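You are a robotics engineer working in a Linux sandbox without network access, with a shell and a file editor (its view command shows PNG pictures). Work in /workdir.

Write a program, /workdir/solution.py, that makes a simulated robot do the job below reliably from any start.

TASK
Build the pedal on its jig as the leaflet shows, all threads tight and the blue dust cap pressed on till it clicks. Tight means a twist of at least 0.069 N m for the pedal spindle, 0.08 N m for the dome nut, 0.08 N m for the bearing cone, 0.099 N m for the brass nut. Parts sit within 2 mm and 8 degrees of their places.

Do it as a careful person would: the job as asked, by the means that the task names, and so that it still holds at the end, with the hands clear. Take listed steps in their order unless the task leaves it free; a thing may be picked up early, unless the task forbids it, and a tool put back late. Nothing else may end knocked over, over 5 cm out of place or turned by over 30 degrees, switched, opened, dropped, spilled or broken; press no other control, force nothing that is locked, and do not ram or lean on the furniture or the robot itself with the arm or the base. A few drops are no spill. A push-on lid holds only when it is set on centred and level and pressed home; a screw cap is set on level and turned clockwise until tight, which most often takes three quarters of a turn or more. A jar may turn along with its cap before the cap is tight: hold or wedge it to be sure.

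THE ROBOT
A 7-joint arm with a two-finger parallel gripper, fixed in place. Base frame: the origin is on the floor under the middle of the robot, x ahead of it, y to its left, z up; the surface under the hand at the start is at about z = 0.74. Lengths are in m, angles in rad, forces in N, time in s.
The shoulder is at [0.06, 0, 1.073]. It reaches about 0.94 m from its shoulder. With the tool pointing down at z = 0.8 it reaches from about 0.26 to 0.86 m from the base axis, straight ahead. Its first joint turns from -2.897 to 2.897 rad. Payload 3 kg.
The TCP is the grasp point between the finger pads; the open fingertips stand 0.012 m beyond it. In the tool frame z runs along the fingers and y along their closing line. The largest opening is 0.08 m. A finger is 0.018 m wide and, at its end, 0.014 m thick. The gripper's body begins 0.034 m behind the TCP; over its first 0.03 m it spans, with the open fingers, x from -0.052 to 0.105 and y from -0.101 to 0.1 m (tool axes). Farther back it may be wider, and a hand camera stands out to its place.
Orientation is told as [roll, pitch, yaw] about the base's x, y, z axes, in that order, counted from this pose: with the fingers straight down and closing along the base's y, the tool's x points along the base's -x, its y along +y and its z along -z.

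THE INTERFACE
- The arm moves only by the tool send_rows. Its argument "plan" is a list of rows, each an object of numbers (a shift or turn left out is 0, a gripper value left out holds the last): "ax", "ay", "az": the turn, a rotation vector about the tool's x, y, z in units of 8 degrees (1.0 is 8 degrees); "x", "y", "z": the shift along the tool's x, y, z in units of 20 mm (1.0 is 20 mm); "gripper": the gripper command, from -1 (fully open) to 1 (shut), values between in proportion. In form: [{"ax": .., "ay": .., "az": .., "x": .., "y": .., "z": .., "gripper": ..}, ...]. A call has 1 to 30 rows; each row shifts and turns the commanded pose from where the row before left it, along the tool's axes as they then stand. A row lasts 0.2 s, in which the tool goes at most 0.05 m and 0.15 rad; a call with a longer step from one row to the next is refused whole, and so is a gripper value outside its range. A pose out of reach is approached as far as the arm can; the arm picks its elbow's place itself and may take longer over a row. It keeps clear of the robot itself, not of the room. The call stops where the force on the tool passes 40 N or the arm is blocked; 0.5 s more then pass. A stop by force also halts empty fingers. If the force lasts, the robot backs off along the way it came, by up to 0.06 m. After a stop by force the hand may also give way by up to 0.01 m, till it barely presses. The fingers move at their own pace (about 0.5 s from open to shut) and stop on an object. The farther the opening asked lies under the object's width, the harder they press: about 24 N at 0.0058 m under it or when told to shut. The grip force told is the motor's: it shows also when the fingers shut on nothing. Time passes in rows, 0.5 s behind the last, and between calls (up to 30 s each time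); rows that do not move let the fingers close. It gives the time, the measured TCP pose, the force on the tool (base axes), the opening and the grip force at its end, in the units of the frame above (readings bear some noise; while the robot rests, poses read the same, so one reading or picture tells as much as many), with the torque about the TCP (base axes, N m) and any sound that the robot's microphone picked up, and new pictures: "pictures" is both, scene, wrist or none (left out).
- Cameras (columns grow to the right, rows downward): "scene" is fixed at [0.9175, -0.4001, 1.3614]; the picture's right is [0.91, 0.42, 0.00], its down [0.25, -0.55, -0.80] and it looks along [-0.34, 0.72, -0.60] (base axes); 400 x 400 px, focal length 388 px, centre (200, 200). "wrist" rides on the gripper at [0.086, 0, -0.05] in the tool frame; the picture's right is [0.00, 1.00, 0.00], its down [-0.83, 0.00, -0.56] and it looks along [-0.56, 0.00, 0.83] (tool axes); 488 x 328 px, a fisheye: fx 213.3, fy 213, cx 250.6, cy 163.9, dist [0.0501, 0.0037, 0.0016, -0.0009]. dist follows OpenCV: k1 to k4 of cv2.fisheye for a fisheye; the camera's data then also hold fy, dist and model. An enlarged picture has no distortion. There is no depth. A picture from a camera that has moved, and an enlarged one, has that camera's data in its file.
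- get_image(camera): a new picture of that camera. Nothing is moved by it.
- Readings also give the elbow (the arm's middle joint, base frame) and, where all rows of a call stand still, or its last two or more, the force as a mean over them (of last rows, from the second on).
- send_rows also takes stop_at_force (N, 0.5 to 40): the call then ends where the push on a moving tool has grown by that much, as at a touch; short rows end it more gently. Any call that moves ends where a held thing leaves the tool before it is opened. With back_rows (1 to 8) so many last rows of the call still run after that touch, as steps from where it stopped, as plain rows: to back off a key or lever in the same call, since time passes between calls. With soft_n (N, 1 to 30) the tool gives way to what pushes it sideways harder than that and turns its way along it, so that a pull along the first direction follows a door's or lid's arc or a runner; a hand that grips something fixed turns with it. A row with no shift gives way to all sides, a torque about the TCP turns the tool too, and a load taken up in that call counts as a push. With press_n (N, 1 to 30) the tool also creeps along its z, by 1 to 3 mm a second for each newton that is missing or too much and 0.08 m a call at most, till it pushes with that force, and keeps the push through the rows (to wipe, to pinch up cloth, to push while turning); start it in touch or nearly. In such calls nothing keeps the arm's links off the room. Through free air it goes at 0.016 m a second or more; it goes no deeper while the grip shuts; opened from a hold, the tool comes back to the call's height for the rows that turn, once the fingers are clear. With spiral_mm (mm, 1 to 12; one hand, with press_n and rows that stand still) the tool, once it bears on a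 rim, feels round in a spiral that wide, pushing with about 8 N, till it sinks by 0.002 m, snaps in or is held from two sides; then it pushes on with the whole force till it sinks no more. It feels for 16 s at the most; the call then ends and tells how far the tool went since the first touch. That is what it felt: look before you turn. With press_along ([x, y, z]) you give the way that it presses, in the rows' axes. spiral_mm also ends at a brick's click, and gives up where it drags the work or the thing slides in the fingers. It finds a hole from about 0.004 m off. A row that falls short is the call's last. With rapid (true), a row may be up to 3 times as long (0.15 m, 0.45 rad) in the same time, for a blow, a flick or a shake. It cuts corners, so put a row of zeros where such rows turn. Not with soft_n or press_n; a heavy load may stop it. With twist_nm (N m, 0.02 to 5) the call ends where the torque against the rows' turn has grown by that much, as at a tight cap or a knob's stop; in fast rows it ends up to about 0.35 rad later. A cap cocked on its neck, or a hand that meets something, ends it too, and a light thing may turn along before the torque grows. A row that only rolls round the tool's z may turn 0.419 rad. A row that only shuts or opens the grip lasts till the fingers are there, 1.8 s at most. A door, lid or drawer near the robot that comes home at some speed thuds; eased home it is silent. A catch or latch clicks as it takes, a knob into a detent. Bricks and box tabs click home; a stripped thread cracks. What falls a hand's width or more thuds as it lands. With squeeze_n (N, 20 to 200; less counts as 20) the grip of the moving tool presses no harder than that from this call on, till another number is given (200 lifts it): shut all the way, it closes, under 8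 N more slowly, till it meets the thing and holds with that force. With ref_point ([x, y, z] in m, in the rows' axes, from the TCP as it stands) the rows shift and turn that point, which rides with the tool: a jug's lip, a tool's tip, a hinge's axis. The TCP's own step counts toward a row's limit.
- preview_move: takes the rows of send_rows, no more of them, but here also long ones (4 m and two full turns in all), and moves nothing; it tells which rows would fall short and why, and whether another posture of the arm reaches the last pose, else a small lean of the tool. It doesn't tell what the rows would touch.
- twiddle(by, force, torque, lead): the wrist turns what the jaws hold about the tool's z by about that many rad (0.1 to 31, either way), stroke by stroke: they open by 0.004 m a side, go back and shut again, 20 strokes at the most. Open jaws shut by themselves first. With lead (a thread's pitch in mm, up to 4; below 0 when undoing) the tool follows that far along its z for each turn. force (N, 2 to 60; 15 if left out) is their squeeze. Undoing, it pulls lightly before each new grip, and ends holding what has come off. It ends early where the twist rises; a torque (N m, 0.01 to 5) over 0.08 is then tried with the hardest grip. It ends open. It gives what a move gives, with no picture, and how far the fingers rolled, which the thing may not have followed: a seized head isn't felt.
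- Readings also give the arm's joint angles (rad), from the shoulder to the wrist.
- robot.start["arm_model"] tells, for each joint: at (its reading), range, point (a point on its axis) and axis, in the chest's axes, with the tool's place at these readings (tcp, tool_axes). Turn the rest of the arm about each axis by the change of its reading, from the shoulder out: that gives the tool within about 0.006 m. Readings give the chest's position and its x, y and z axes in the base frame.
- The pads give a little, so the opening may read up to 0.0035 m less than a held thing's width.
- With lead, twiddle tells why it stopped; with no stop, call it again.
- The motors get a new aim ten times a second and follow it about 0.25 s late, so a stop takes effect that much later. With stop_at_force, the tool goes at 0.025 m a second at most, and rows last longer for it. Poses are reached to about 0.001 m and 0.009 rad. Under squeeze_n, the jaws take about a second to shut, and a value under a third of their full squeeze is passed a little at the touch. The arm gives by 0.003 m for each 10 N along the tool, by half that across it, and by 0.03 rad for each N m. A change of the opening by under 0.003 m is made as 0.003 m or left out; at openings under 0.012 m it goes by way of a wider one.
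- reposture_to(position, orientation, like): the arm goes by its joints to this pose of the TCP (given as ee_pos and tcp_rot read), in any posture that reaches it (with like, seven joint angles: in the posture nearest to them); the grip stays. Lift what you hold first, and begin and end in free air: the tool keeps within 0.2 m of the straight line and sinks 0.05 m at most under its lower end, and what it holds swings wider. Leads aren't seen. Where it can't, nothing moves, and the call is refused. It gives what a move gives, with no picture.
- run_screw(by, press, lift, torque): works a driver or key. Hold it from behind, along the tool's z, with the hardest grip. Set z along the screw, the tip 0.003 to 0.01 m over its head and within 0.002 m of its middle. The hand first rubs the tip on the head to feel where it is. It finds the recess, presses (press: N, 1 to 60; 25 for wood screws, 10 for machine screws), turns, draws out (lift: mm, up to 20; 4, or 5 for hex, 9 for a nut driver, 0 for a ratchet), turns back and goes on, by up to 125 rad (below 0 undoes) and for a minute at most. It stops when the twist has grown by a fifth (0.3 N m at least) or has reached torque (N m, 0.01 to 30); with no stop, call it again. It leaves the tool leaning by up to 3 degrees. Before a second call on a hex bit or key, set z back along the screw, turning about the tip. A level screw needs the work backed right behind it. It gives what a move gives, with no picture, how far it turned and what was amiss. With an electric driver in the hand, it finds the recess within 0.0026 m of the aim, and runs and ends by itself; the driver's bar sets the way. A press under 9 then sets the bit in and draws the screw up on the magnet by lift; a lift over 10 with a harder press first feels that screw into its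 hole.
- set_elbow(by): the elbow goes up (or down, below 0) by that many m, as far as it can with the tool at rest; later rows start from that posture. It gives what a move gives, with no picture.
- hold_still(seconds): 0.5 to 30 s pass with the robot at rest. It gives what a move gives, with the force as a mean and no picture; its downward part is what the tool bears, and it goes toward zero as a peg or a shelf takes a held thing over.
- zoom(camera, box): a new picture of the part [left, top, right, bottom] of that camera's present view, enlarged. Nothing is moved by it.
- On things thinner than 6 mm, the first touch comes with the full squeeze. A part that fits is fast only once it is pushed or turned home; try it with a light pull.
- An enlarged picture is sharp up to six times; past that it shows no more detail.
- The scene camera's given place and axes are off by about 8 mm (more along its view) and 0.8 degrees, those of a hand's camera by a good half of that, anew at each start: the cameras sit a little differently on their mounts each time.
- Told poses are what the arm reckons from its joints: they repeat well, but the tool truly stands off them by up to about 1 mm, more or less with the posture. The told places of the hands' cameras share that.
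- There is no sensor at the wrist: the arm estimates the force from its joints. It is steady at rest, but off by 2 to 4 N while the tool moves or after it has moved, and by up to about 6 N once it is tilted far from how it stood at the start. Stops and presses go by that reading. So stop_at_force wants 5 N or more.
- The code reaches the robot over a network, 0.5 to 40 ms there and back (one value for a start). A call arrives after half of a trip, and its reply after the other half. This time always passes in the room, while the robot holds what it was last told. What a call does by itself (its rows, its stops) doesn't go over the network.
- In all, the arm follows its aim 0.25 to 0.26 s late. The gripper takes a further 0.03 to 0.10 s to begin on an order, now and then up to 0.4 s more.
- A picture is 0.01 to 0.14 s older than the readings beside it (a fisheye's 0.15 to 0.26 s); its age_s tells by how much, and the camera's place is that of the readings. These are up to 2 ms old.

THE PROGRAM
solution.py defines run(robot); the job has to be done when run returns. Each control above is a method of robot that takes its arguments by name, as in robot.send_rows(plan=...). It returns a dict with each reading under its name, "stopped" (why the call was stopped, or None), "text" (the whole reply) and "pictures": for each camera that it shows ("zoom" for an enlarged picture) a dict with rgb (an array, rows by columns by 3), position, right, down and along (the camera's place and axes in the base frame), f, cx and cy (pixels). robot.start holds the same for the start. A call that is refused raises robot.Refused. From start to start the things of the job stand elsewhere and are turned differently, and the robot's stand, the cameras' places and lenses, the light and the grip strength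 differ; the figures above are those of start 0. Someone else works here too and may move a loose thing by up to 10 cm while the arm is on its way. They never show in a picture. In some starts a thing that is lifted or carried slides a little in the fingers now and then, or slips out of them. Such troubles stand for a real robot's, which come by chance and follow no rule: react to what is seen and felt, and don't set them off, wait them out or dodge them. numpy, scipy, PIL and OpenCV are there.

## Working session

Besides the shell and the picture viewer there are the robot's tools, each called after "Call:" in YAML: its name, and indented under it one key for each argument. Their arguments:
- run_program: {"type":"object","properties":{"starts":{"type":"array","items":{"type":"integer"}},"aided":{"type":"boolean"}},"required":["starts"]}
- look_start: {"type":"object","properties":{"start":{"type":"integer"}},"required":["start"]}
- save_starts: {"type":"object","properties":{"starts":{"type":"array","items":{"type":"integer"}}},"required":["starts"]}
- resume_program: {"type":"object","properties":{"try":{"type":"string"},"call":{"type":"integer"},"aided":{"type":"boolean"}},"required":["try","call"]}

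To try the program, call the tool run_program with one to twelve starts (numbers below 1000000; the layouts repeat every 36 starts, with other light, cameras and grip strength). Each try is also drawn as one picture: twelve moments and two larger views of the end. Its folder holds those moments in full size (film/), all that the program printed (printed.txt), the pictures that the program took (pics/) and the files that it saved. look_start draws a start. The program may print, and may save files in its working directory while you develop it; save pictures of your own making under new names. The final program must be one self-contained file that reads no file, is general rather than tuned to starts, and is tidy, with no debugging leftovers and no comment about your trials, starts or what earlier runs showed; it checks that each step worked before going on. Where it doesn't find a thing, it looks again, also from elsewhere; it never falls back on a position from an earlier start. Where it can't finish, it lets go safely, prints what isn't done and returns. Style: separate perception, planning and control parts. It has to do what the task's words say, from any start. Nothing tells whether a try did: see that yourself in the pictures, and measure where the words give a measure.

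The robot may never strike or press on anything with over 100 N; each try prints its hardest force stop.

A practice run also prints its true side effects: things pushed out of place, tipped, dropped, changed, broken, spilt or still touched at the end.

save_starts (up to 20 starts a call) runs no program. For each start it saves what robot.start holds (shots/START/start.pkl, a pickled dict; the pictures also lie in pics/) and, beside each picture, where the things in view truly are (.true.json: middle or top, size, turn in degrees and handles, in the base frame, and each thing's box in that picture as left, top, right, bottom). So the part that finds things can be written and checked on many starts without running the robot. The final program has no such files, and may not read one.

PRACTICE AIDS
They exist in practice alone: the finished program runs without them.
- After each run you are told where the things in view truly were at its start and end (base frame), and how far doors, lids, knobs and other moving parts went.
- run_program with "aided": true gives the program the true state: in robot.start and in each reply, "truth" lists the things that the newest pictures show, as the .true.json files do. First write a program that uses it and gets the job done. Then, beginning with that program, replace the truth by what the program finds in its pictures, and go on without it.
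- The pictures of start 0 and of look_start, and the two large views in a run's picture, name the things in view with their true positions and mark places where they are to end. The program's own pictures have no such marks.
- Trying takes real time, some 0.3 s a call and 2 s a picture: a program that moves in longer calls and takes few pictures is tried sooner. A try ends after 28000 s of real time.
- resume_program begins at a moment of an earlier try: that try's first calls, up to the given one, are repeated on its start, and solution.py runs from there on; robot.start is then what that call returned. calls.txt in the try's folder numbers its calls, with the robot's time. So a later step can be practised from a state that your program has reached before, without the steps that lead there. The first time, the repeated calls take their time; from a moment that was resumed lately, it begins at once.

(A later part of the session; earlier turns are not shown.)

Call:
run_program:
  starts: [34,1035,290,292,295,313,312,308,1025,1066,288,1076]

```text
start 34: the program ran to its end; ended at 1815 s after 981 calls; force stops 0; side effects: none; picture: runs/049_start34/film.png
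truly, at the start (base frame, m): red seal ring middle [0.324, 0.366, 0.766], turned -48.0 degrees; ball cage middle [0.364, 0.321, 0.764], turned -48.0 degrees; ball cage middle [0.405, 0.277, 0.764], turned -48.0 degrees; rod plate middle [0.379, 0.493, 0.783], turned 24.0 degrees; pedal barrel middle [0.521, 0.41, 0.785], turned -48.0 degrees; rubber block middle [0.821, 0.315, 0.754], turned 17.0 degrees; amber reflector middle [0.705, 0.221, 0.779], turned -45.0 degrees; rubber block middle [0.892, 0.347, 0.775], turned 60.0 degrees; amber reflector middle [0.746, 0.18, 0.779], turned -45.0 degrees; cup plate middle [0.403, 0.356, 0.767], turned -48.0 degrees; pedal spindle middle [0.464, 0.473, 0.816], turned -48.0 degrees; bearing cone middle [0.663, 0.179, 0.766], turned -45.0 degrees; blue dust cap middle [0.675, 0.098, 0.764], turned -110.0 degrees; steel parts board middle [0.434, 0.385, 0.754], turned -48.0 degrees; rubber parts board middle [0.732, 0.166, 0.753], turned -45.0 degrees
truly, at the end (base frame, m): rod plate middle [0.612, 0.315, 0.843], turned -47.0 degrees; pedal barrel middle [0.612, 0.315, 0.842], turned -6.0 degrees; rubber block middle [0.635, 0.291, 0.842], turned -39.0 degrees; rubber block middle [0.589, 0.339, 0.842], turned 133.0 degrees; amber reflector middle [0.582, 0.347, 0.846], turned -47.0 degrees; cup plate middle [0.612, 0.315, 0.88], turned -48.0 degrees; dome nut middle [0.591, 0.337, 0.886], turned -10.0 degrees; dome nut middle [0.632, 0.293, 0.886], turned -1.0 degrees; blue dust cap middle [0.612, 0.315, 0.894], turned -64.0 degrees; steel parts board middle [0.434, 0.385, 0.754], turned -48.0 degrees; rubber parts board middle [0.732, 0.166, 0.753], turned -45.0 degrees; pedal leaflet middle [0.732, 0.557, 0.873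], turned -40.0 degrees
The pedal is built.

start 1035: the program ran to its end; ended at 1620 s after 857 calls; force stops 0; side effects: none; picture: runs/049_start1035/film.png
truly, at the start (base frame, m): red seal ring middle [0.418, 0.465, 0.766], turned -47.0 degrees; ball cage middle [0.458, 0.421, 0.764], turned -47.0 degrees; ball cage middle [0.499, 0.377, 0.764], turned -47.0 degrees; rod plate middle [0.582, 0.276, 0.783], turned 21.0 degrees; pedal barrel middle [0.615, 0.511, 0.785], turned -47.0 degrees; rubber block middle [0.766, 0.437, 0.775], turned -119.0 degrees; amber reflector middle [0.812, 0.272, 0.779], turned -45.0 degrees; rubber block middle [0.656, 0.242, 0.775], turned 76.0 degrees; amber reflector middle [0.853, 0.231, 0.779], turned -45.0 degrees; cup plate middle [0.496, 0.456, 0.767], turned -47.0 degrees; pedal spindle middle [0.557, 0.574, 0.816], turned -47.0 degrees; dome nut middle [0.684, 0.424, 0.746], turned 2.0 degrees; dome nut middle [0.658, 0.154, 0.746], turned -43.0 degrees; bearing cone middle [0.77, 0.229, 0.766], turned -45.0 degrees; blue dust cap middle [0.849, 0.297, 0.764], turned 144.0 degrees
truly, at the end (base frame, m): rod plate middle [0.718, 0.35, 0.843], turned -47.0 degrees; pedal barrel middle [0.717, 0.35, 0.842], turned -5.0 degrees; rubber block middle [0.74, 0.326, 0.842], turned -47.0 degrees; amber reflector middle [0.747, 0.319, 0.846], turned -47.0 degrees; rubber block middle [0.695, 0.375, 0.842], turned 133.0 degrees; amber reflector middle [0.689, 0.382, 0.846], turned -47.0 degrees; cup plate middle [0.718, 0.35, 0.88], turned -48.0 degrees; dome nut middle [0.697, 0.372, 0.886], turned 138.0 degrees; dome nut middle [0.738, 0.328, 0.886], turned -177.0 degrees; blue dust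 cap middle [0.718, 0.35, 0.894], turned -113.0 degrees; rubber parts board middle [0.839, 0.217, 0.753], turned -45.0 degrees; pedal leaflet middle [0.921, 0.513, 0.873], turned -43.0 degrees; steel parts board middle [0.527, 0.485, 0.754], turned -47.0 degrees
The pedal is built.

start 290: the program ran to its end; ended at 1881 s after 991 calls; force stops 0; side effects: none; picture: runs/049_start290/film.png
truly, at the start (base frame, m): red seal ring middle [0.385, 0.413, 0.766], turned -41.0 degrees; ball cage middle [0.43, 0.373, 0.764], turned -41.0 degrees; ball cage middle [0.474, 0.333, 0.764], turned -41.0 degrees; rod plate middle [0.441, 0.602, 0.783], turned 26.0 degrees; pedal barrel middle [0.576, 0.478, 0.785], turned -41.0 degrees; rubber block middle [0.706, 0.407, 0.775], turned -168.0 degrees; amber reflector middle [0.747, 0.224, 0.779], turned -42.0 degrees; rubber block middle [0.568, 0.177, 0.775], turned -71.0 degrees; amber reflector middle [0.79, 0.185, 0.779], turned -42.0 degrees; cup plate middle [0.464, 0.412, 0.767], turned -41.0 degrees; cone washer middle [0.749, 0.14, 0.763], turned -42.0 degrees; pedal spindle middle [0.512, 0.535, 0.816], turned -41.0 degrees; dome nut middle [0.532, 0.301, 0.746], turned -54.0 degrees; dome nut middle [0.667, 0.332, 0.756], turned 179.0 degrees; bearing cone middle [0.707, 0.179, 0.766], turned -42.0 degrees; brass nut middle [0.792, 0.101, 0.763], turned -42.0 degrees
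truly, at the end (base frame, m): rod plate middle [0.647, 0.35, 0.843], turned -47.0 degrees; pedal barrel middle [0.647, 0.35, 0.842], turned -5.0 degrees; rubber block middle [0.625, 0.374, 0.842], turned 133.0 degrees; amber reflector middle [0.676, 0.318, 0.846], turned -50.0 degrees; rubber block middle [0.67, 0.325, 0.842], turned -50.0 degrees; cup plate middle [0.647, 0.35, 0.88], turned -48.0 degrees; dome nut middle [0.668, 0.328, 0.886], turned 63.0 degrees; dome nut middle [0.627, 0.372, 0.886], turned -13.0 degrees; blue dust cap middle [0.647, 0.35, 0.894], turned 22.0 degrees; steel parts board middle [0.492, 0.443, 0.754], turned -41.0 degrees; pedal leaflet middle [0.756, 0.612, 0.873], turned -37.0 degrees; rubber parts board middle [0.776, 0.17, 0.753], turned -42.0 degrees
The pedal is built.

start 292: the program ran to its end; ended at 1911 s after 1040 calls; force stops 0; side effects: none; picture: runs/049_start292/film.png
truly, at the start (base frame, m): red seal ring middle [0.324, 0.487, 0.766], turned -54.0 degrees; ball cage middle [0.359, 0.438, 0.764], turned -54.0 degrees; ball cage middle [0.394, 0.39, 0.764], turned -54.0 degrees; rod plate middle [0.581, 0.458, 0.792], turned 132.0 degrees; pedal barrel middle [0.525, 0.509, 0.785], turned -54.0 degrees; rubber block middle [0.493, 0.249, 0.775], turned -96.0 degrees; amber reflector middle [0.693, 0.28, 0.779], turned -45.0 degrees; rubber block middle [0.573, 0.317, 0.775], turned -158.0 degrees; amber reflector middle [0.734, 0.239, 0.779], turned -45.0 degrees; cup plate middle [0.401, 0.469, 0.767], turned -54.0 degrees; cone washer middle [0.691, 0.196, 0.763], turned -45.0 degrees; pedal spindle middle [0.476, 0.578, 0.816], turned -54.0 degrees; bearing cone middle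 [0.65, 0.237, 0.766], turned -45.0 degrees; brass nut middle [0.732, 0.155, 0.763], turned -45.0 degrees; blue dust cap middle [0.647, 0.471, 0.754], turned -2.0 degrees; folded yellow t-shirt middle [0.23, 0.718, 0.771], turned -44.0 degrees
truly, at the end (base frame, m): rod plate middle [0.612, 0.386, 0.843], turned 133.0 degrees; pedal barrel middle [0.612, 0.385, 0.842], turned -11.0 degrees; rubber block middle [0.635, 0.362, 0.842], turned -47.0 degrees; amber reflector middle [0.641, 0.355, 0.846], turned -47.0 degrees; rubber block middle [0.589, 0.41, 0.842], turned 133.0 degrees; cup plate middle [0.612, 0.386, 0.88], turned -48.0 degrees; dome nut middle [0.632, 0.364, 0.886], turned -60.0 degrees; dome nut middle [0.591, 0.408, 0.886], turned 30.0 degrees; blue dust cap middle [0.612, 0.386, 0.894], turned -92.0 degrees; pedal leaflet middle [0.839, 0.523, 0.873], turned -43.0 degrees; rubber parts board middle [0.72, 0.225, 0.753], turned -45.0 degrees; steel parts board middle [0.435, 0.493, 0.754], turned -54.0 degrees
The pedal is built.

start 295: the program ran to its end; ended at 1828 s after 955 calls; force stops 1, the hardest at 40 N; side effects: none; picture: runs/049_start295/film.png
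truly, at the start (base frame, m): red seal ring middle [0.809, 0.336, 0.766], turned 180.0 degrees; ball cage middle [0.749, 0.336, 0.764], turned 180.0 degrees; ball cage middle [0.689, 0.337, 0.764], turned 180.0 degrees; rod plate middle [0.87, 0.178, 0.784], turned -55.0 degrees; pedal barrel middle [0.709, 0.161, 0.785], turned 180.0 degrees; rubber block middle [0.493, 0.371, 0.775], turned -127.0 degrees; amber reflector middle [0.416, 0.245, 0.779], turned -179.0 degrees; rubber block middle [0.382, -0.015, 0.775], turned -64.0 degrees; amber reflector middle [0.358, 0.244, 0.779], turned -179.0 degrees; cup plate middle [0.749, 0.284, 0.767], turned 180.0 degrees; cone washer middle [0.357, 0.304, 0.763], turned -179.0 degrees; pedal spindle middle [0.794, 0.16, 0.816], turned 180.0 degrees; dome nut middle [0.518, 0.25, 0.756], turned -70.0 degrees; dome nut middle [0.276, 0.224, 0.756], turned -61.0 degrees; bearing cone middle [0.415, 0.305, 0.766], turned -179.0 degrees; brass nut middle [0.299, 0.303, 0.763], turned -179.0 degrees
truly, at the end (base frame, m): rod plate middle [0.54, 0.245, 0.843], turned -2.0 degrees; pedal barrel middle [0.54, 0.245, 0.842], turned 117.0 degrees; rubber block middle [0.507, 0.246, 0.842], turned 177.0 degrees; rubber block middle [0.573, 0.244, 0.842], turned 1.0 degrees; amber reflector middle [0.583, 0.244, 0.846], turned -179.0 degrees; cup plate middle [0.54, 0.245, 0.88], turned 177.0 degrees; dome nut middle [0.51, 0.246, 0.886], turned -16.0 degrees; dome nut middle [0.57, 0.243, 0.886], turned 95.0 degrees; blue dust cap middle [0.54, 0.245, 0.894], turned -166.0 degrees; pedal leaflet middle [0.644, 0.004, 0.873], turned -180.0 degrees; rubber parts board middle [0.357, 0.264, 0.753], turned -179.0 degrees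; steel parts board middle [0.749, 0.242, 0.754], turned 180.0 degrees
The pedal is built.

start 313: the program ran to its end; ended at 1685 s after 851 calls; force stops 0; side effects: none; picture: runs/049_start313/film.png
truly, at the start (base frame, m): red seal ring middle [0.177, 0.588, 0.766], turned -45.0 degrees; rod plate middle [0.213, 0.712, 0.783], turned 60.0 degrees; pedal barrel middle [0.373, 0.641, 0.785], turned -45.0 degrees; rubber block middle [0.489, 0.255, 0.785], turned 130.0 degrees; amber reflector middle [0.505, 0.409, 0.779], turned -53.0 degrees; rubber block middle [0.388, 0.421, 0.775], turned -3.0 degrees; amber reflector middle [0.54, 0.363, 0.779], turned -53.0 degrees; cup plate middle [0.257, 0.582, 0.767], turned -45.0 degrees; cone washer middle [0.492, 0.327, 0.763], turned -53.0 degrees; pedal spindle middle [0.313, 0.701, 0.816], turned -45.0 degrees; dome nut middle [0.733, 0.376, 0.746], turned -142.0 degrees; bearing cone middle [0.457, 0.373, 0.766], turned -53.0 degrees; brass nut middle [0.527, 0.28, 0.763], turned -53.0 degrees; blue dust cap middle [0.662, 0.301, 0.754], turned -126.0 degrees
truly, at the end (base frame, m): rod plate middle [0.435, 0.492, 0.843], turned -47.0 degrees; pedal barrel middle [0.435, 0.492, 0.842], turned -12.0 degrees; rubber block middle [0.412, 0.516, 0.842], turned 132.0 degrees; amber reflector middle [0.464, 0.461, 0.846], turned -47.0 degrees; rubber block middle [0.458, 0.468, 0.842], turned -47.0 degrees; cup plate middle [0.435, 0.491, 0.88], turned -48.0 degrees; dome nut middle [0.414, 0.514, 0.886], turned 109.0 degrees; dome nut middle [0.456, 0.47, 0.886], turned 60.0 degrees; blue dust cap middle [0.435, 0.491, 0.894], turned -112.0 degrees; rubber parts board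 middle [0.524, 0.351, 0.753], turned -53.0 degrees; pedal leaflet middle [0.631, 0.683, 0.873], turned -27.0 degrees; steel parts board middle [0.286, 0.612, 0.754], turned -45.0 degrees
The pedal is built.

start 312: the program ran to its end; ended at 1927 s after 1008 calls; force stops 1, the hardest at 40 N; side effects: none; picture: runs/049_start312/film.png
truly, at the start (base frame, m): red seal ring middle [0.379, 0.437, 0.766], turned -49.0 degrees; ball cage middle [0.419, 0.392, 0.764], turned -49.0 degrees; ball cage middle [0.458, 0.346, 0.764], turned -49.0 degrees; rod plate middle [0.344, 0.563, 0.783], turned -56.0 degrees; pedal barrel middle [0.578, 0.477, 0.785], turned -49.0 degrees; rubber block middle [0.607, 0.252, 0.753], turned -29.0 degrees; amber reflector middle [0.721, 0.259, 0.779], turned -36.0 degrees; rubber block middle [0.925, 0.202, 0.754], turned 73.0 degrees; amber reflector middle [0.768, 0.224, 0.779], turned -36.0 degrees; cup plate middle [0.458, 0.426, 0.767], turned -49.0 degrees; pedal spindle middle [0.522, 0.541, 0.816], turned -49.0 degrees; bearing cone middle [0.685, 0.21, 0.766], turned -36.0 degrees; blue dust cap middle [0.574, 0.159, 0.754], turned -134.0 degrees
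truly, at the end (base frame, m): rod plate middle [0.647, 0.35, 0.843], turned -47.0 degrees; pedal barrel middle [0.647, 0.35, 0.842], turned 7.0 degrees; rubber block middle [0.624, 0.374, 0.842], turned 133.0 degrees; rubber block middle [0.67, 0.327, 0.842], turned -47.0 degrees; amber reflector middle [0.618, 0.381, 0.846], turned -47.0 degrees; cup plate middle [0.647, 0.35, 0.88], turned -48.0 degrees; dome nut middle [0.627, 0.372, 0.886], turned 92.0 degrees; dome nut middle [0.668, 0.328, 0.886], turned -7.0 degrees; blue dust cap middle [0.647, 0.35, 0.894], turned -58.0 degrees; pedal leaflet middle [0.765, 0.57, 0.873], turned -51.0 degrees; steel parts board middle [0.49, 0.453, 0.754], turned -49.0 degrees; rubber parts board middle [0.756, 0.208, 0.753], turned -36.0 degrees
The pedal is built.

start 308: the program ran to its end; ended at 1610 s after 859 calls; force stops 0; side effects: none; picture: runs/049_start308/film.png
truly, at the start (base frame, m): red seal ring middle [0.353, 0.315, 0.766], turned -48.0 degrees; ball cage middle [0.393, 0.271, 0.764], turned -48.0 degrees; ball cage middle [0.434, 0.227, 0.764], turned -48.0 degrees; rod plate middle [0.572, 0.153, 0.783], turned 104.0 degrees; pedal barrel middle [0.55, 0.36, 0.785], turned -48.0 degrees; rubber block middle [0.527, 0.074, 0.775], turned -88.0 degrees; amber reflector middle [0.746, 0.103, 0.779], turned -39.0 degrees; rubber block middle [0.684, -0.084, 0.754], turned -81.0 degrees; amber reflector middle [0.791, 0.066, 0.779], turned -39.0 degrees; cup plate middle [0.432, 0.306, 0.767], turned -48.0 degrees; cone washer middle [0.754, 0.02, 0.763], turned -39.0 degrees; pedal spindle middle [0.493, 0.423, 0.816], turned -48.0 degrees; dome nut middle [0.651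, -0.035, 0.746], turned 73.0 degrees; dome nut middle [0.884, 0.059, 0.756], turned -154.0 degrees; bearing cone middle [0.708, 0.056, 0.766], turned -39.0 degrees; brass nut middle [0.799, -0.017, 0.763], turned -39.0 degrees
truly, at the end (base frame, m): rod plate middle [0.647, 0.209, 0.843], turned 133.0 degrees; pedal barrel middle [0.647, 0.209, 0.842], turned 13.0 degrees; rubber block middle [0.67, 0.185, 0.842], turned -46.0 degrees; amber reflector middle [0.677, 0.178, 0.846], turned -46.0 degrees; rubber block middle [0.624, 0.232, 0.842], turned 137.0 degrees; cup plate middle [0.647, 0.209, 0.88], turned -47.0 degrees; dome nut middle [0.668, 0.187, 0.886], turned -98.0 degrees; dome nut middle [0.626, 0.231, 0.886], turned 174.0 degrees; blue dust cap middle [0.647, 0.209, 0.894], turned -107.0 degrees; rubber parts board middle [0.779, 0.051, 0.753], turned -39.0 degrees; pedal leaflet middle [0.805, 0.436, 0.873], turned -44.0 degrees; steel parts board middle [0.463, 0.334, 0.754], turned -48.0 degrees
The pedal is built.

start 1025: the program ran to its end; ended at 1623 s after 856 calls; force stops 0; side effects: none; picture: runs/049_start1025/film.png
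truly, at the start (base frame, m): red seal ring middle [0.272, 0.425, 0.766], turned -49.0 degrees; ball cage middle [0.312, 0.38, 0.764], turned -49.0 degrees; ball cage middle [0.352, 0.335, 0.764], turned -49.0 degrees; rod plate middle [0.535, 0.25, 0.783], turned 57.0 degrees; pedal barrel middle [0.471, 0.467, 0.785], turned -49.0 degrees; rubber block middle [0.468, 0.342, 0.775], turned -144.0 degrees; amber reflector middle [0.67, 0.257, 0.779], turned -45.0 degrees; rubber block middle [0.622, 0.046, 0.775], turned -105.0 degrees; amber reflector middle [0.711, 0.216, 0.779], turned -45.0 degrees; cup plate middle [0.351, 0.415, 0.767], turned -49.0 degrees; cone washer middle [0.668, 0.173, 0.763], turned -45.0 degrees; pedal spindle middle [0.414, 0.53, 0.816], turned -49.0 degrees; dome nut middle [0.817, 0.24, 0.756], turned -150.0 degrees; bearing cone middle [0.627, 0.214, 0.766], turned -45.0 degrees; brass nut middle [0.709, 0.132, 0.763], turned -45.0 degrees; blue dust cap middle [0.659, 0.378, 0.754], turned -74.0 degrees
truly, at the end (base frame, m): rod plate middle [0.576, 0.35, 0.843], turned 133.0 degrees; pedal barrel middle [0.576, 0.35, 0.842], turned -11.0 degrees; rubber block middle [0.554, 0.374, 0.842], turned 133.0 degrees; amber reflector middle [0.606, 0.319, 0.846], turned -48.0 degrees; rubber block middle [0.599, 0.326, 0.842], turned -48.0 degrees; cup plate middle [0.577, 0.35, 0.88], turned -48.0 degrees; dome nut middle [0.556, 0.372, 0.886], turned 31.0 degrees; dome nut middle [0.597, 0.328, 0.886], turned 6.0 degrees; blue dust cap middle [0.577, 0.35, 0.894], turned -119.0 degrees; pedal leaflet middle [0.753, 0.53, 0.873], turned -35.0 degrees; rubber parts board middle [0.697, 0.202, 0.753], turned -45.0 degrees;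 steel parts board middle [0.383, 0.442, 0.754], turned -49.0 degrees
The pedal is built.

start 1066: the program ran to its end; ended at 2285 s after 845 calls; force stops 0; side effects: none; picture: runs/049_start1066/film.png
truly, at the start (base frame, m): red seal ring middle [0.364, 0.407, 0.766], turned -49.0 degrees; ball cage middle [0.403, 0.362, 0.764], turned -49.0 degrees; ball cage middle [0.443, 0.317, 0.764], turned -49.0 degrees; rod plate middle [0.373, 0.293, 0.783], turned -12.0 degrees; pedal barrel middle [0.562, 0.448, 0.785], turned -49.0 degrees; rubber block middle [0.634, 0.133, 0.785], turned -143.0 degrees; amber reflector middle [0.723, 0.195, 0.779], turned -43.0 degrees; rubber block middle [0.504, 0.247, 0.775], turned -52.0 degrees; amber reflector middle [0.765, 0.155, 0.779], turned -43.0 degrees; cup plate middle [0.442, 0.396, 0.767], turned -49.0 degrees; pedal spindle middle [0.506, 0.512, 0.816], turned -49.0 degrees; bearing cone middle [0.682, 0.151, 0.766], turned -43.0 degrees; blue dust cap middle [0.58, 0.191, 0.754], turned -159.0 degrees
truly, at the end (base frame, m): red seal ring middle [0.413, 0.572, 0.742], turned -6.0 degrees; ball cage middle [0.403, 0.362, 0.764], turned -49.0 degrees; ball cage middle [0.443, 0.317, 0.764], turned -49.0 degrees; rod plate middle [0.373, 0.293, 0.783], turned -12.0 degrees; pedal barrel middle [0.562, 0.448, 0.785], turned -49.0 degrees; rubber block middle [0.634, 0.133, 0.785], turned -143.0 degrees; amber reflector middle [0.723, 0.195, 0.779], turned -43.0 degrees; rubber block middle [0.504, 0.247, 0.775], turned -52.0 degrees; amber reflector middle [0.765, 0.155, 0.779], turned -43.0 degrees; cup plate middle [0.442, 0.396, 0.767], turned -49.0 degrees; cone washer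 middle [0.724, 0.111, 0.763], turned -43.0 degrees; pedal spindle middle [0.612, 0.315, 0.839], turned 54.0 degrees; dome nut middle [0.315, 0.472, 0.746], turned 151.0 degrees; dome nut middle [0.372, 0.528, 0.746], turned -31.0 degrees; bearing cone middle [0.682, 0.151, 0.766], turned -43.0 degrees; brass nut middle [0.766, 0.072, 0.763], turned -43.0 degrees
Stopped: there is no way to take the seal.
Not done: seal, cage, rod plate, barrel, block, block, reflector, reflector, cup plate, dome nut, dome nut, cage, cone, washer, brass nut, cap.

start 288: the program ran to its end; ended at 1649 s after 858 calls; force stops 0; side effects: none; picture: runs/049_start288/film.png
truly, at the start (base frame, m): red seal ring middle [0.394, 0.386, 0.766], turned -51.0 degrees; ball cage middle [0.432, 0.339, 0.764], turned -51.0 degrees; ball cage middle [0.47, 0.292, 0.764], turned -51.0 degrees; rod plate middle [0.611, 0.206, 0.783], turned 101.0 degrees; pedal barrel middle [0.594, 0.418, 0.785], turned -51.0 degrees; rubber block middle [0.733, 0.054, 0.785], turned -12.0 degrees; amber reflector middle [0.759, 0.177, 0.779], turned -45.0 degrees; rubber block middle [0.68, 0.284, 0.785], turned 104.0 degrees; amber reflector middle [0.8, 0.136, 0.779], turned -45.0 degrees; cup plate middle [0.473, 0.372, 0.767], turned -51.0 degrees; cone washer middle [0.758, 0.093, 0.763], turned -45.0 degrees; pedal spindle middle [0.541, 0.484, 0.816], turned -51.0 degrees; dome nut middle [0.869, 0.043, 0.746], turned 23.0 degrees; bearing cone middle [0.717, 0.134, 0.766], turned -45.0 degrees; brass nut middle [0.799, 0.052, 0.763], turned -45.0 degrees; blue dust cap middle [0.737, 0.265, 0.754], turned 114.0 degrees
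truly, at the end (base frame, m): rod plate middle [0.647, 0.279, 0.843], turned 134.0 degrees; pedal barrel middle [0.647, 0.28, 0.842], turned -13.0 degrees; rubber block middle [0.624, 0.303, 0.842], turned 134.0 degrees; amber reflector middle [0.677, 0.248, 0.846], turned -46.0 degrees; rubber block middle [0.671, 0.255, 0.842], turned -46.0 degrees; cup plate middle [0.647, 0.28, 0.88], turned -47.0 degrees; dome nut middle [0.668, 0.257, 0.886], turned 160.0 degrees; dome nut middle [0.626, 0.301, 0.886], turned 20.0 degrees; blue dust cap middle [0.647, 0.28, 0.894], turned 114.0 degrees; steel parts board middle [0.505, 0.398, 0.754], turned -51.0 degrees; rubber parts board middle [0.786, 0.122, 0.753], turned -45.0 degrees; pedal leaflet middle [0.871, 0.457, 0.873], turned -35.0 degrees
The pedal is built.

start 1076: the program ran to its end; ended at 1152 s after 678 calls; force stops 0; side effects: none; picture: runs/049_start1076/film.png
truly, at the start (base frame, m): red seal ring middle [0.397, 0.393, 0.766], turned -53.0 degrees; ball cage middle [0.433, 0.345, 0.764], turned -53.0 degrees; ball cage middle [0.47, 0.298, 0.764], turned -53.0 degrees; rod plate middle [0.613, 0.148, 0.783], turned 47.0 degrees; pedal barrel middle [0.598, 0.419, 0.785], turned -53.0 degrees; rubber block middle [0.545, 0.239, 0.775], turned 45.0 degrees; amber reflector middle [0.74, 0.186, 0.779], turned -45.0 degrees; rubber block middle [0.92, 0.136, 0.775], turned -43.0 degrees; amber reflector middle [0.781, 0.145, 0.779], turned -45.0 degrees; cup plate middle [0.475, 0.377, 0.767], turned -53.0 degrees; cone washer middle [0.739, 0.103, 0.763], turned -45.0 degrees; pedal spindle middle [0.547, 0.487, 0.816], turned -53.0 degrees; dome nut middle [0.569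, 0.057, 0.746], turned 109.0 degrees; dome nut middle [0.83, 0.146, 0.756], turned -83.0 degrees; bearing cone middle [0.698, 0.144, 0.766], turned -45.0 degrees; brass nut middle [0.78, 0.062, 0.763], turned -45.0 degrees
truly, at the end (base frame, m): ball cage middle [0.469, 0.297, 0.764], turned -53.0 degrees; rod plate middle [0.647, 0.28, 0.843], turned -47.0 degrees; pedal barrel middle [0.647, 0.28, 0.842], turned 1.0 degrees; rubber block middle [0.67, 0.255, 0.842], turned -47.0 degrees; amber reflector middle [0.677, 0.247, 0.846], turned -47.0 degrees; rubber block middle [0.625, 0.304, 0.842], turned 132.0 degrees; cup plate middle [0.647, 0.28, 0.88], turned -47.0 degrees; cone washer middle [0.739, 0.102, 0.763], turned -45.0 degrees; pedal spindle middle [0.647, 0.279, 0.838], turned 48.0 degrees; dome nut middle [0.668, 0.258, 0.886], turned -65.0 degrees; dome nut middle [0.627, 0.302, 0.891], turned -9.0 degrees; bearing cone middle [0.698, 0.144, 0.766], turned -45.0 degrees; brass nut middle [0.78, 0.061, 0.763], turned -45.0 degrees; blue dust cap middle [0.308, 0.42, 0.754], turned -88.0 degrees; steel parts board middle [0.508, 0.402, 0.754], turned -53.0 degrees; pedal leaflet middle [0.885, 0.413, 0.873], turned -36.0 degrees
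Stopped: there is no room to turn the dome nut.
Not done: dome nut, cage, cone, washer, brass nut, cap.
```

```bash
cd /workdir; echo ---34; sed -n '/== STEP 5/,/== STEP 10/p' runs/049_start34/log.txt | grep "STEP\|seat\|line\|release\|TROUBLE\|hold\|lower\|\*" | cut -c1-170; echo ---1066; sed -n '/== STEP 1 /,$p' runs/049_start1066/log.txt | head -40 | cut -c1-170; echo ---1076; sed -n '/== STEP 11/,$p' runs/049_start1076/log.txt | head -30 | cut -c1-170
```

```text
---34
 680 395 == STEP 5 block real 1387 cpu 80
 703 413  hold #50 s0.68 d [-0.34 -0.02 -0.61] [ 0.1 -0.2 -0.6] o24.9
 703 413  seat #51 s0.87 (30.0 0.9 146.1 y0.7 t0.0) was (30.0 0.6 146.1 y0.2 t0.0)
 716 419  release (30.0 0.6 72.4 y1.1 t0.3)
 725 427  seat #0 s0.83 (30.1 1.1 146.1 y0.4 t0.0) was (30.0 0.9 146.1 y0.7 t0.0)
 725 427  line #52 block s0.80 (30.4 1.3 67.2 y0.7 t0.3) exp 67.2 0.6s
 725 427 == STEP 6 block real 1486 cpu 85
 751 445  hold #55 s0.67 d [0.28 0.03 0.3 ] [ 0.2 -0.3 -0.5] o24.9
 751 445  seat #56 s0.77 (-30.0 0.2 146.1 y-178.9 t0.0) was (-29.9 0.6 146.1 y-179.6 t0.0)
 765 452  release (-30.0 0.4 71.8 y-178.7 t0.3)
 774 460  seat #0 s0.76 (-30.1 0.4 146.1 y-179.9 t0.0) was (-30.0 0.2 146.1 y-178.9 t0.0)
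 774 460  line #57 block s0.75 (-30.3 0.7 67.2 y-178.9 t0.1) exp 67.2 0.8s
 774 460 == STEP 7 reflector real 1582 cpu 91
 807 481  hold #61 s0.91 d [ 0.02 -0.13 -0.01] [-1.2 -0.5  0.1] o15.4
 807 481  seat #62 s0.84 (43.4 1.0 137.0 y0.3 t0.0) was (44.0 1.4 137.0 y0.7 t0.0)
 816 488  seat #63 s0.73 (44.0 1.1 137.0 y0.7 t0.0) was (43.4 1.0 137.0 y0.3 t0.0)
 820 489  release (43.7 1.3 128.1 y-179.6 t0.7)
 829 497  seat #0 s0.78 (43.9 1.1 137.0 y-0.4 t0.0) was (43.4 1.0 137.0 y0.3 t0.0)
 829 497  line #64 reflector s0.68 (44.1 -0.1 77.0 y1.3 t0.6) exp 77.0 0.4s
 829 497 == STEP 8 reflector real 1694 cpu 103
 859 518  hold #67 s0.96 d [-0.16 -0.03 -0.23] [-0.2  0.1 -0.5] o3.5
 859 518  seat #68 s0.76 (-43.4 0.3 137.0 y-179.4 t0.0) was (-43.7 0.4 137.0 y-178.9 t0.0)
 871 527  seat #69 s0.77 (-43.6 0.5 137.0 y-179.2 t0.0) was (-43.4 0.3 137.0 y-179.4 t0.0)
 875 528  release (-43.5 0.1 128.6 y-179.0 t0.5)
 886 536  seat #0 s0.66 (-43.8 0.3 137.0 y-179.2 t0.0) was (-43.4 0.3 137.0 y-179.4 t0.0)
 886 536  line #70 reflector s0.63 (-44.3 0.2 77.0 y-178.8 t0.7) exp 77.0 0.6s
 886 536 == STEP 9 cup plate real 1815 cpu 120
 915 554  hold #73 s0.82 d [ 0.02 -0.    0.03] [-0.1 -0.3 -0. ] o33.1
 915 554  seat #74 s0.00 (-0.3 -0.1 163.3 y0.0 t0.0) was (-0.3 -0.1 163.3 y0.0 t0.0)
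 924 560  release (0.1 -0.2 137.5 y-179.8 t0.2)
 934 568  line #75 cup plate s0.76 (0.3 0.1 137.0 y0.1 t0.1) exp 137.0 2.2s
 934 568 == STEP 10 dome nut real 1884 cpu 126
---1066
 484 270 == STEP 1 seal real 1050 cpu 81
 489 273  look #33 seal s0.90 flat (-240.4 -109.2 21.8 y-3.6 t0.2) moved 1.3 0.3s
 489 273  plan fitting seal c9.4 w28 pad[-4  8] pick f120 l-50 o38 > f-180 l-50 z57 o34 2.0s
 494 276  conf #34 s0.63 alone 0.30/192 flat (-240.4 -109.1 21.8 y-150.1 t0.2) d [ 0.1  0.1 -0.1]
 498 280  align 4 [-0.1  0.4 -0.5] 0.1deg
 503 284  took o27.4/28.2 F18 off [-0.4  0.   0.3]
 509 288  hold #35 s0.84 d [ 4.94 -0.03 -1.07] [0.  3.1 0. ] o27.4
 509 288  seat #36 s0.00 (0.2 -0.4 163.3 y-0.0 t0.0) was (0.2 -0.4 163.3 y-0.0 t0.0)
 509 288 TROUBLE the seal does not go onto its place o27.4 F17.5
 514 291  hold #37 s0.85 d [-0.07 -0.02  0.03] [ 0. -0.  0.] o27.4
 518 295  align 4 [ 0.2  0.4 -0. ] 0.1deg
 521 296   * send_rows z38.9 F [-3.5, -1.1, 4.3] o27.4 stopped in row 12: the force on the tool changed by as much as was asked; the commanded pose now lies on the r
 521 296  lower short 10.4 [-3.5, -1.1, 4.3] [ 1.28  0.57 -0.14  2.18 -1.07  0.87 -0.55]
 524 300  hold #38 s0.85 d [-0.05 -0.01  0.03] [0. 0. 0.] o27.4
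 529 305  align 5 [ 0.5  0.4 -0.3] 0.1deg
 532 306   * send_rows z35.3 F [-3.5, -1.8, 1.1] o27.4 stopped in row 13: the force on the tool changed by as much as was asked; the commanded pose now lies on the r
 532 306  lower short 6.7 [-3.5, -1.8, 1.1] [ 1.27  0.57 -0.13  2.17 -1.08  0.87 -0.54]
 535 310  hold #39 s0.84 d [-0.06 -0.01  0.01] [0. 0. 0.] o27.4
 540 315  align 5 [ 0.7  0.7 -0.6] 0.1deg
 543 316   * send_rows z38.9 F [-3.8, -1.5, 2.3] o27.4 stopped in row 12: the force on the tool changed by as much as was asked; the commanded pose now lies on the r
 543 316  lower short 10.3 [-3.8, -1.5, 2.3] [ 1.26  0.57 -0.12  2.18 -1.08  0.88 -0.55]
 546 320  hold #40 s0.84 d [-0.03  0.01 -0.01] [ 0. -0.  0.] o27.4
 550 324  align 4 [-0.2 -0.1 -0.5] 0.2deg
 553 325   * send_rows z35.4 F [-3.5, -1.5, 2.2] o27.4 stopped in row 13: the force on the tool changed by as much as was asked; the commanded pose now lies on the r
 553 325  lower short 6.8 [-3.5, -1.5, 2.2] [ 1.25  0.57 -0.11  2.17 -1.09  0.88 -0.54]
 558 329  hold #41 s0.88 d [ 0.03 -0.   -0.04] [-0.1 -0.  -0.1] o27.4
 562 333  align 4 [-0.1 -0.   0. ] 0.2deg
 564 334  release (-321.0 39.8 7.5 y-106.6 t21.7)
 567 336 == STEP 1 seal real 1245 cpu 87
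 573 339  look #42 seal s0.79 FREE (-321.2 41.6 -2.0 y-106.5 t0.3) moved 2.6 0.3s
 577 342  look #43 seal s0.70 flat (-322.2 40.8 -1.1 y45.7 t0.7) moved 1.3 0.7s
 577 342  plan fitting seal NONE 0.0s
 577 342  plan fitting seal NONE 0.0s
 577 342  plan fitting seal NONE 0.0s
 577 342  plan fitting seal NONE 0.0s
 583 345  look #44 seal s0.78 FREE (-323.8 38.7 -2.5 y45.7 t0.5) moved 3.1 0.3s
 586 348  look #45 seal s0.63 flat (-323.2 39.7 -1.5 y47.5 t0.8) moved 1.7 0.7s
 586 348  plan transfer seal NONE 0.0s
 586 348  plan transfer seal NONE 0.0s
 586 348  plan transfer seal NONE 0.0s
---1076
1088 637 == STEP 11 dome nut real 2563 cpu 203
1095 640  look #91 dome nut s0.78 FREE (224.0 35.0 10.8 y81.8 t0.7) moved 1.2 0.6s
1099 643  look #92 dome nut s0.83 flat (224.0 35.3 10.6 y82.0 t0.2) moved 0.9 1.2s
1099 643  plan fitting dome nut c2.2 w11 pad[5 8] pick f51 l0 o21 > f-125 l0 z145 o17 0.5s
1105 646  conf #93 s0.86 alone 0.85/177 flat (223.9 35.3 10.6 y142.0 t0.3) d [-0.1 -0.  -0. ]
1107 648  align 2 [ 0.1 -0.2  0.1] 0.1deg
1112 652  took o10.1/11.0 F39 off [-0.5  0.   0.1]
1122 657  hold #94 s0.92 d [0.12 0.01 0.24] [-0.2  0.3  0.1] o10.1
1122 657  seat #95 s0.68 (-30.3 1.2 146.1 y-1.7 t0.0) was (-29.8 2.2 146.1 y-2.1 t0.0)
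1126 659  align 2 [0.4 0.3 0.3] 0.2deg
1128 660  lower short 2.4 [-2.0, -0.9, 3.8] [-0.02  0.55  0.56  1.86 -0.38  0.84 -2.59]
1131 661  release (-30.9 1.5 145.0 y-144.5 t0.1)
1141 669  seat #0 s0.73 (-30.0 1.8 146.1 y-1.8 t0.0) was (-30.3 1.2 146.1 y-1.7 t0.0)
1141 669  line #96 dome nut s0.81 (-30.1 1.4 145.1 y36.0 t0.1) exp 145.2 1.6s
1141 669 TROUBLE there is no room to turn the dome nut o79.9 F0.1
1144 670 == STEP 11 dome nut real 2682 cpu 213
1144 670 TROUBLE there is no room to turn the dome nut o79.9 F0.0
1145 671 == STEP 11 dome nut real 2683 cpu 213
1145 671 TROUBLE there is no room to turn the dome nut o79.9 F0.1
1146 672 == STEP 11 dome nut real 2684 cpu 213
1146 672 TROUBLE there is no room to turn the dome nut o79.9 F0.1
1146 673 == STEP 11 dome nut real 2685 cpu 213
1146 673 TROUBLE there is no room to turn the dome nut o79.9 F0.1
1147 674 == STEP 11 dome nut real 2686 cpu 213
1147 674 TROUBLE there is no room to turn the dome nut o79.9 F0.0
1148 675 == STEP 11 dome nut real 2687 cpu 214
1148 675 TROUBLE there is no room to turn the dome nut o79.9 F0.1
1149 676 == STEP 11 dome nut real 2688 cpu 214
1149 676 TROUBLE there is no room to turn the dome nut o79.9 F0.0
1152 678 END real 2692 cpu 214 rss 310
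```

```bash
cd /workdir && grep -H -B3 -A2 "limit at 40" runs/049_start295/log.txt runs/049_start312/log.txt | cut -c1-230; grep -H "TROUBLE" runs/049*/log.txt | grep -v "1066\|1076" | cut -c1-150
```

```text
runs/049_start295/log.txt- 386 214  release (0.3 -0.2 41.8 y-145.4 t0.1)
runs/049_start295/log.txt- 398 222  line #24 spindle s0.81 (0.0 -0.0 41.3 y-0.0 t0.0) exp 40.8 0.4s
runs/049_start295/log.txt- 407 228  align 5 [-0.6  0.3  0.5] 0.3deg
runs/049_start295/log.txt: 421 233   * send_rows z140.1 F [0.0, -1.7, -1.7] o10.5 stopped in row 1: the force on the tool passed its limit at 40 N (the readings are from after the stop); the c
runs/049_start295/log.txt: 421 233 TROUBLE stopped in row 1: the force on the tool passed its limit at 40 N (the readings are from after the stop); the commanded pose is now the measured one o10.5 F21.1
runs/049_start295/log.txt- 422 234 == STEP 0 spindle real 1011 cpu 114
runs/049_start295/log.txt- 428 240  align 5 [ 0.1 -0.8  0.3] 0.3deg
--
runs/049_start312/log.txt- 331 219  release (-0.3 0.4 41.1 y-145.1 t0.1)
runs/049_start312/log.txt- 344 227  line #25 spindle s0.80 (-0.0 -0.0 40.9 y0.0 t0.0) exp 40.8 0.5s
runs/049_start312/log.txt- 356 234  align 5 [-0.6  0.8 -1.2] 0.2deg
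runs/049_start312/log.txt: 378 241   * send_rows z139.4 F [-2.5, -0.2, -0.9] o10.7 stopped in row 1: the force on the tool passed its limit at 40 N (the readings are from after the stop); the c
runs/049_start312/log.txt: 378 241 TROUBLE stopped in row 1: the force on the tool passed its limit at 40 N (the readings are from after the stop); the commanded pose is now the measured one o10.7 F16.7
runs/049_start312/log.txt- 379 242 == STEP 0 spindle real 974 cpu 88
runs/049_start312/log.txt- 382 245  align 2 [-0.1 -0.2  0.3] 0.2deg
runs/049_start292/log.txt:1131 627 TROUBLE the dome nut was not found o80.1 F0.1
runs/049_start295/log.txt: 421 233 TROUBLE stopped in row 1: the force on the tool passed its limit at 40 N (the readings are from after the stop); th
runs/049_start312/log.txt: 378 241 TROUBLE stopped in row 1: the force on the tool passed its limit at 40 N (the readings are from after the stop); th
```

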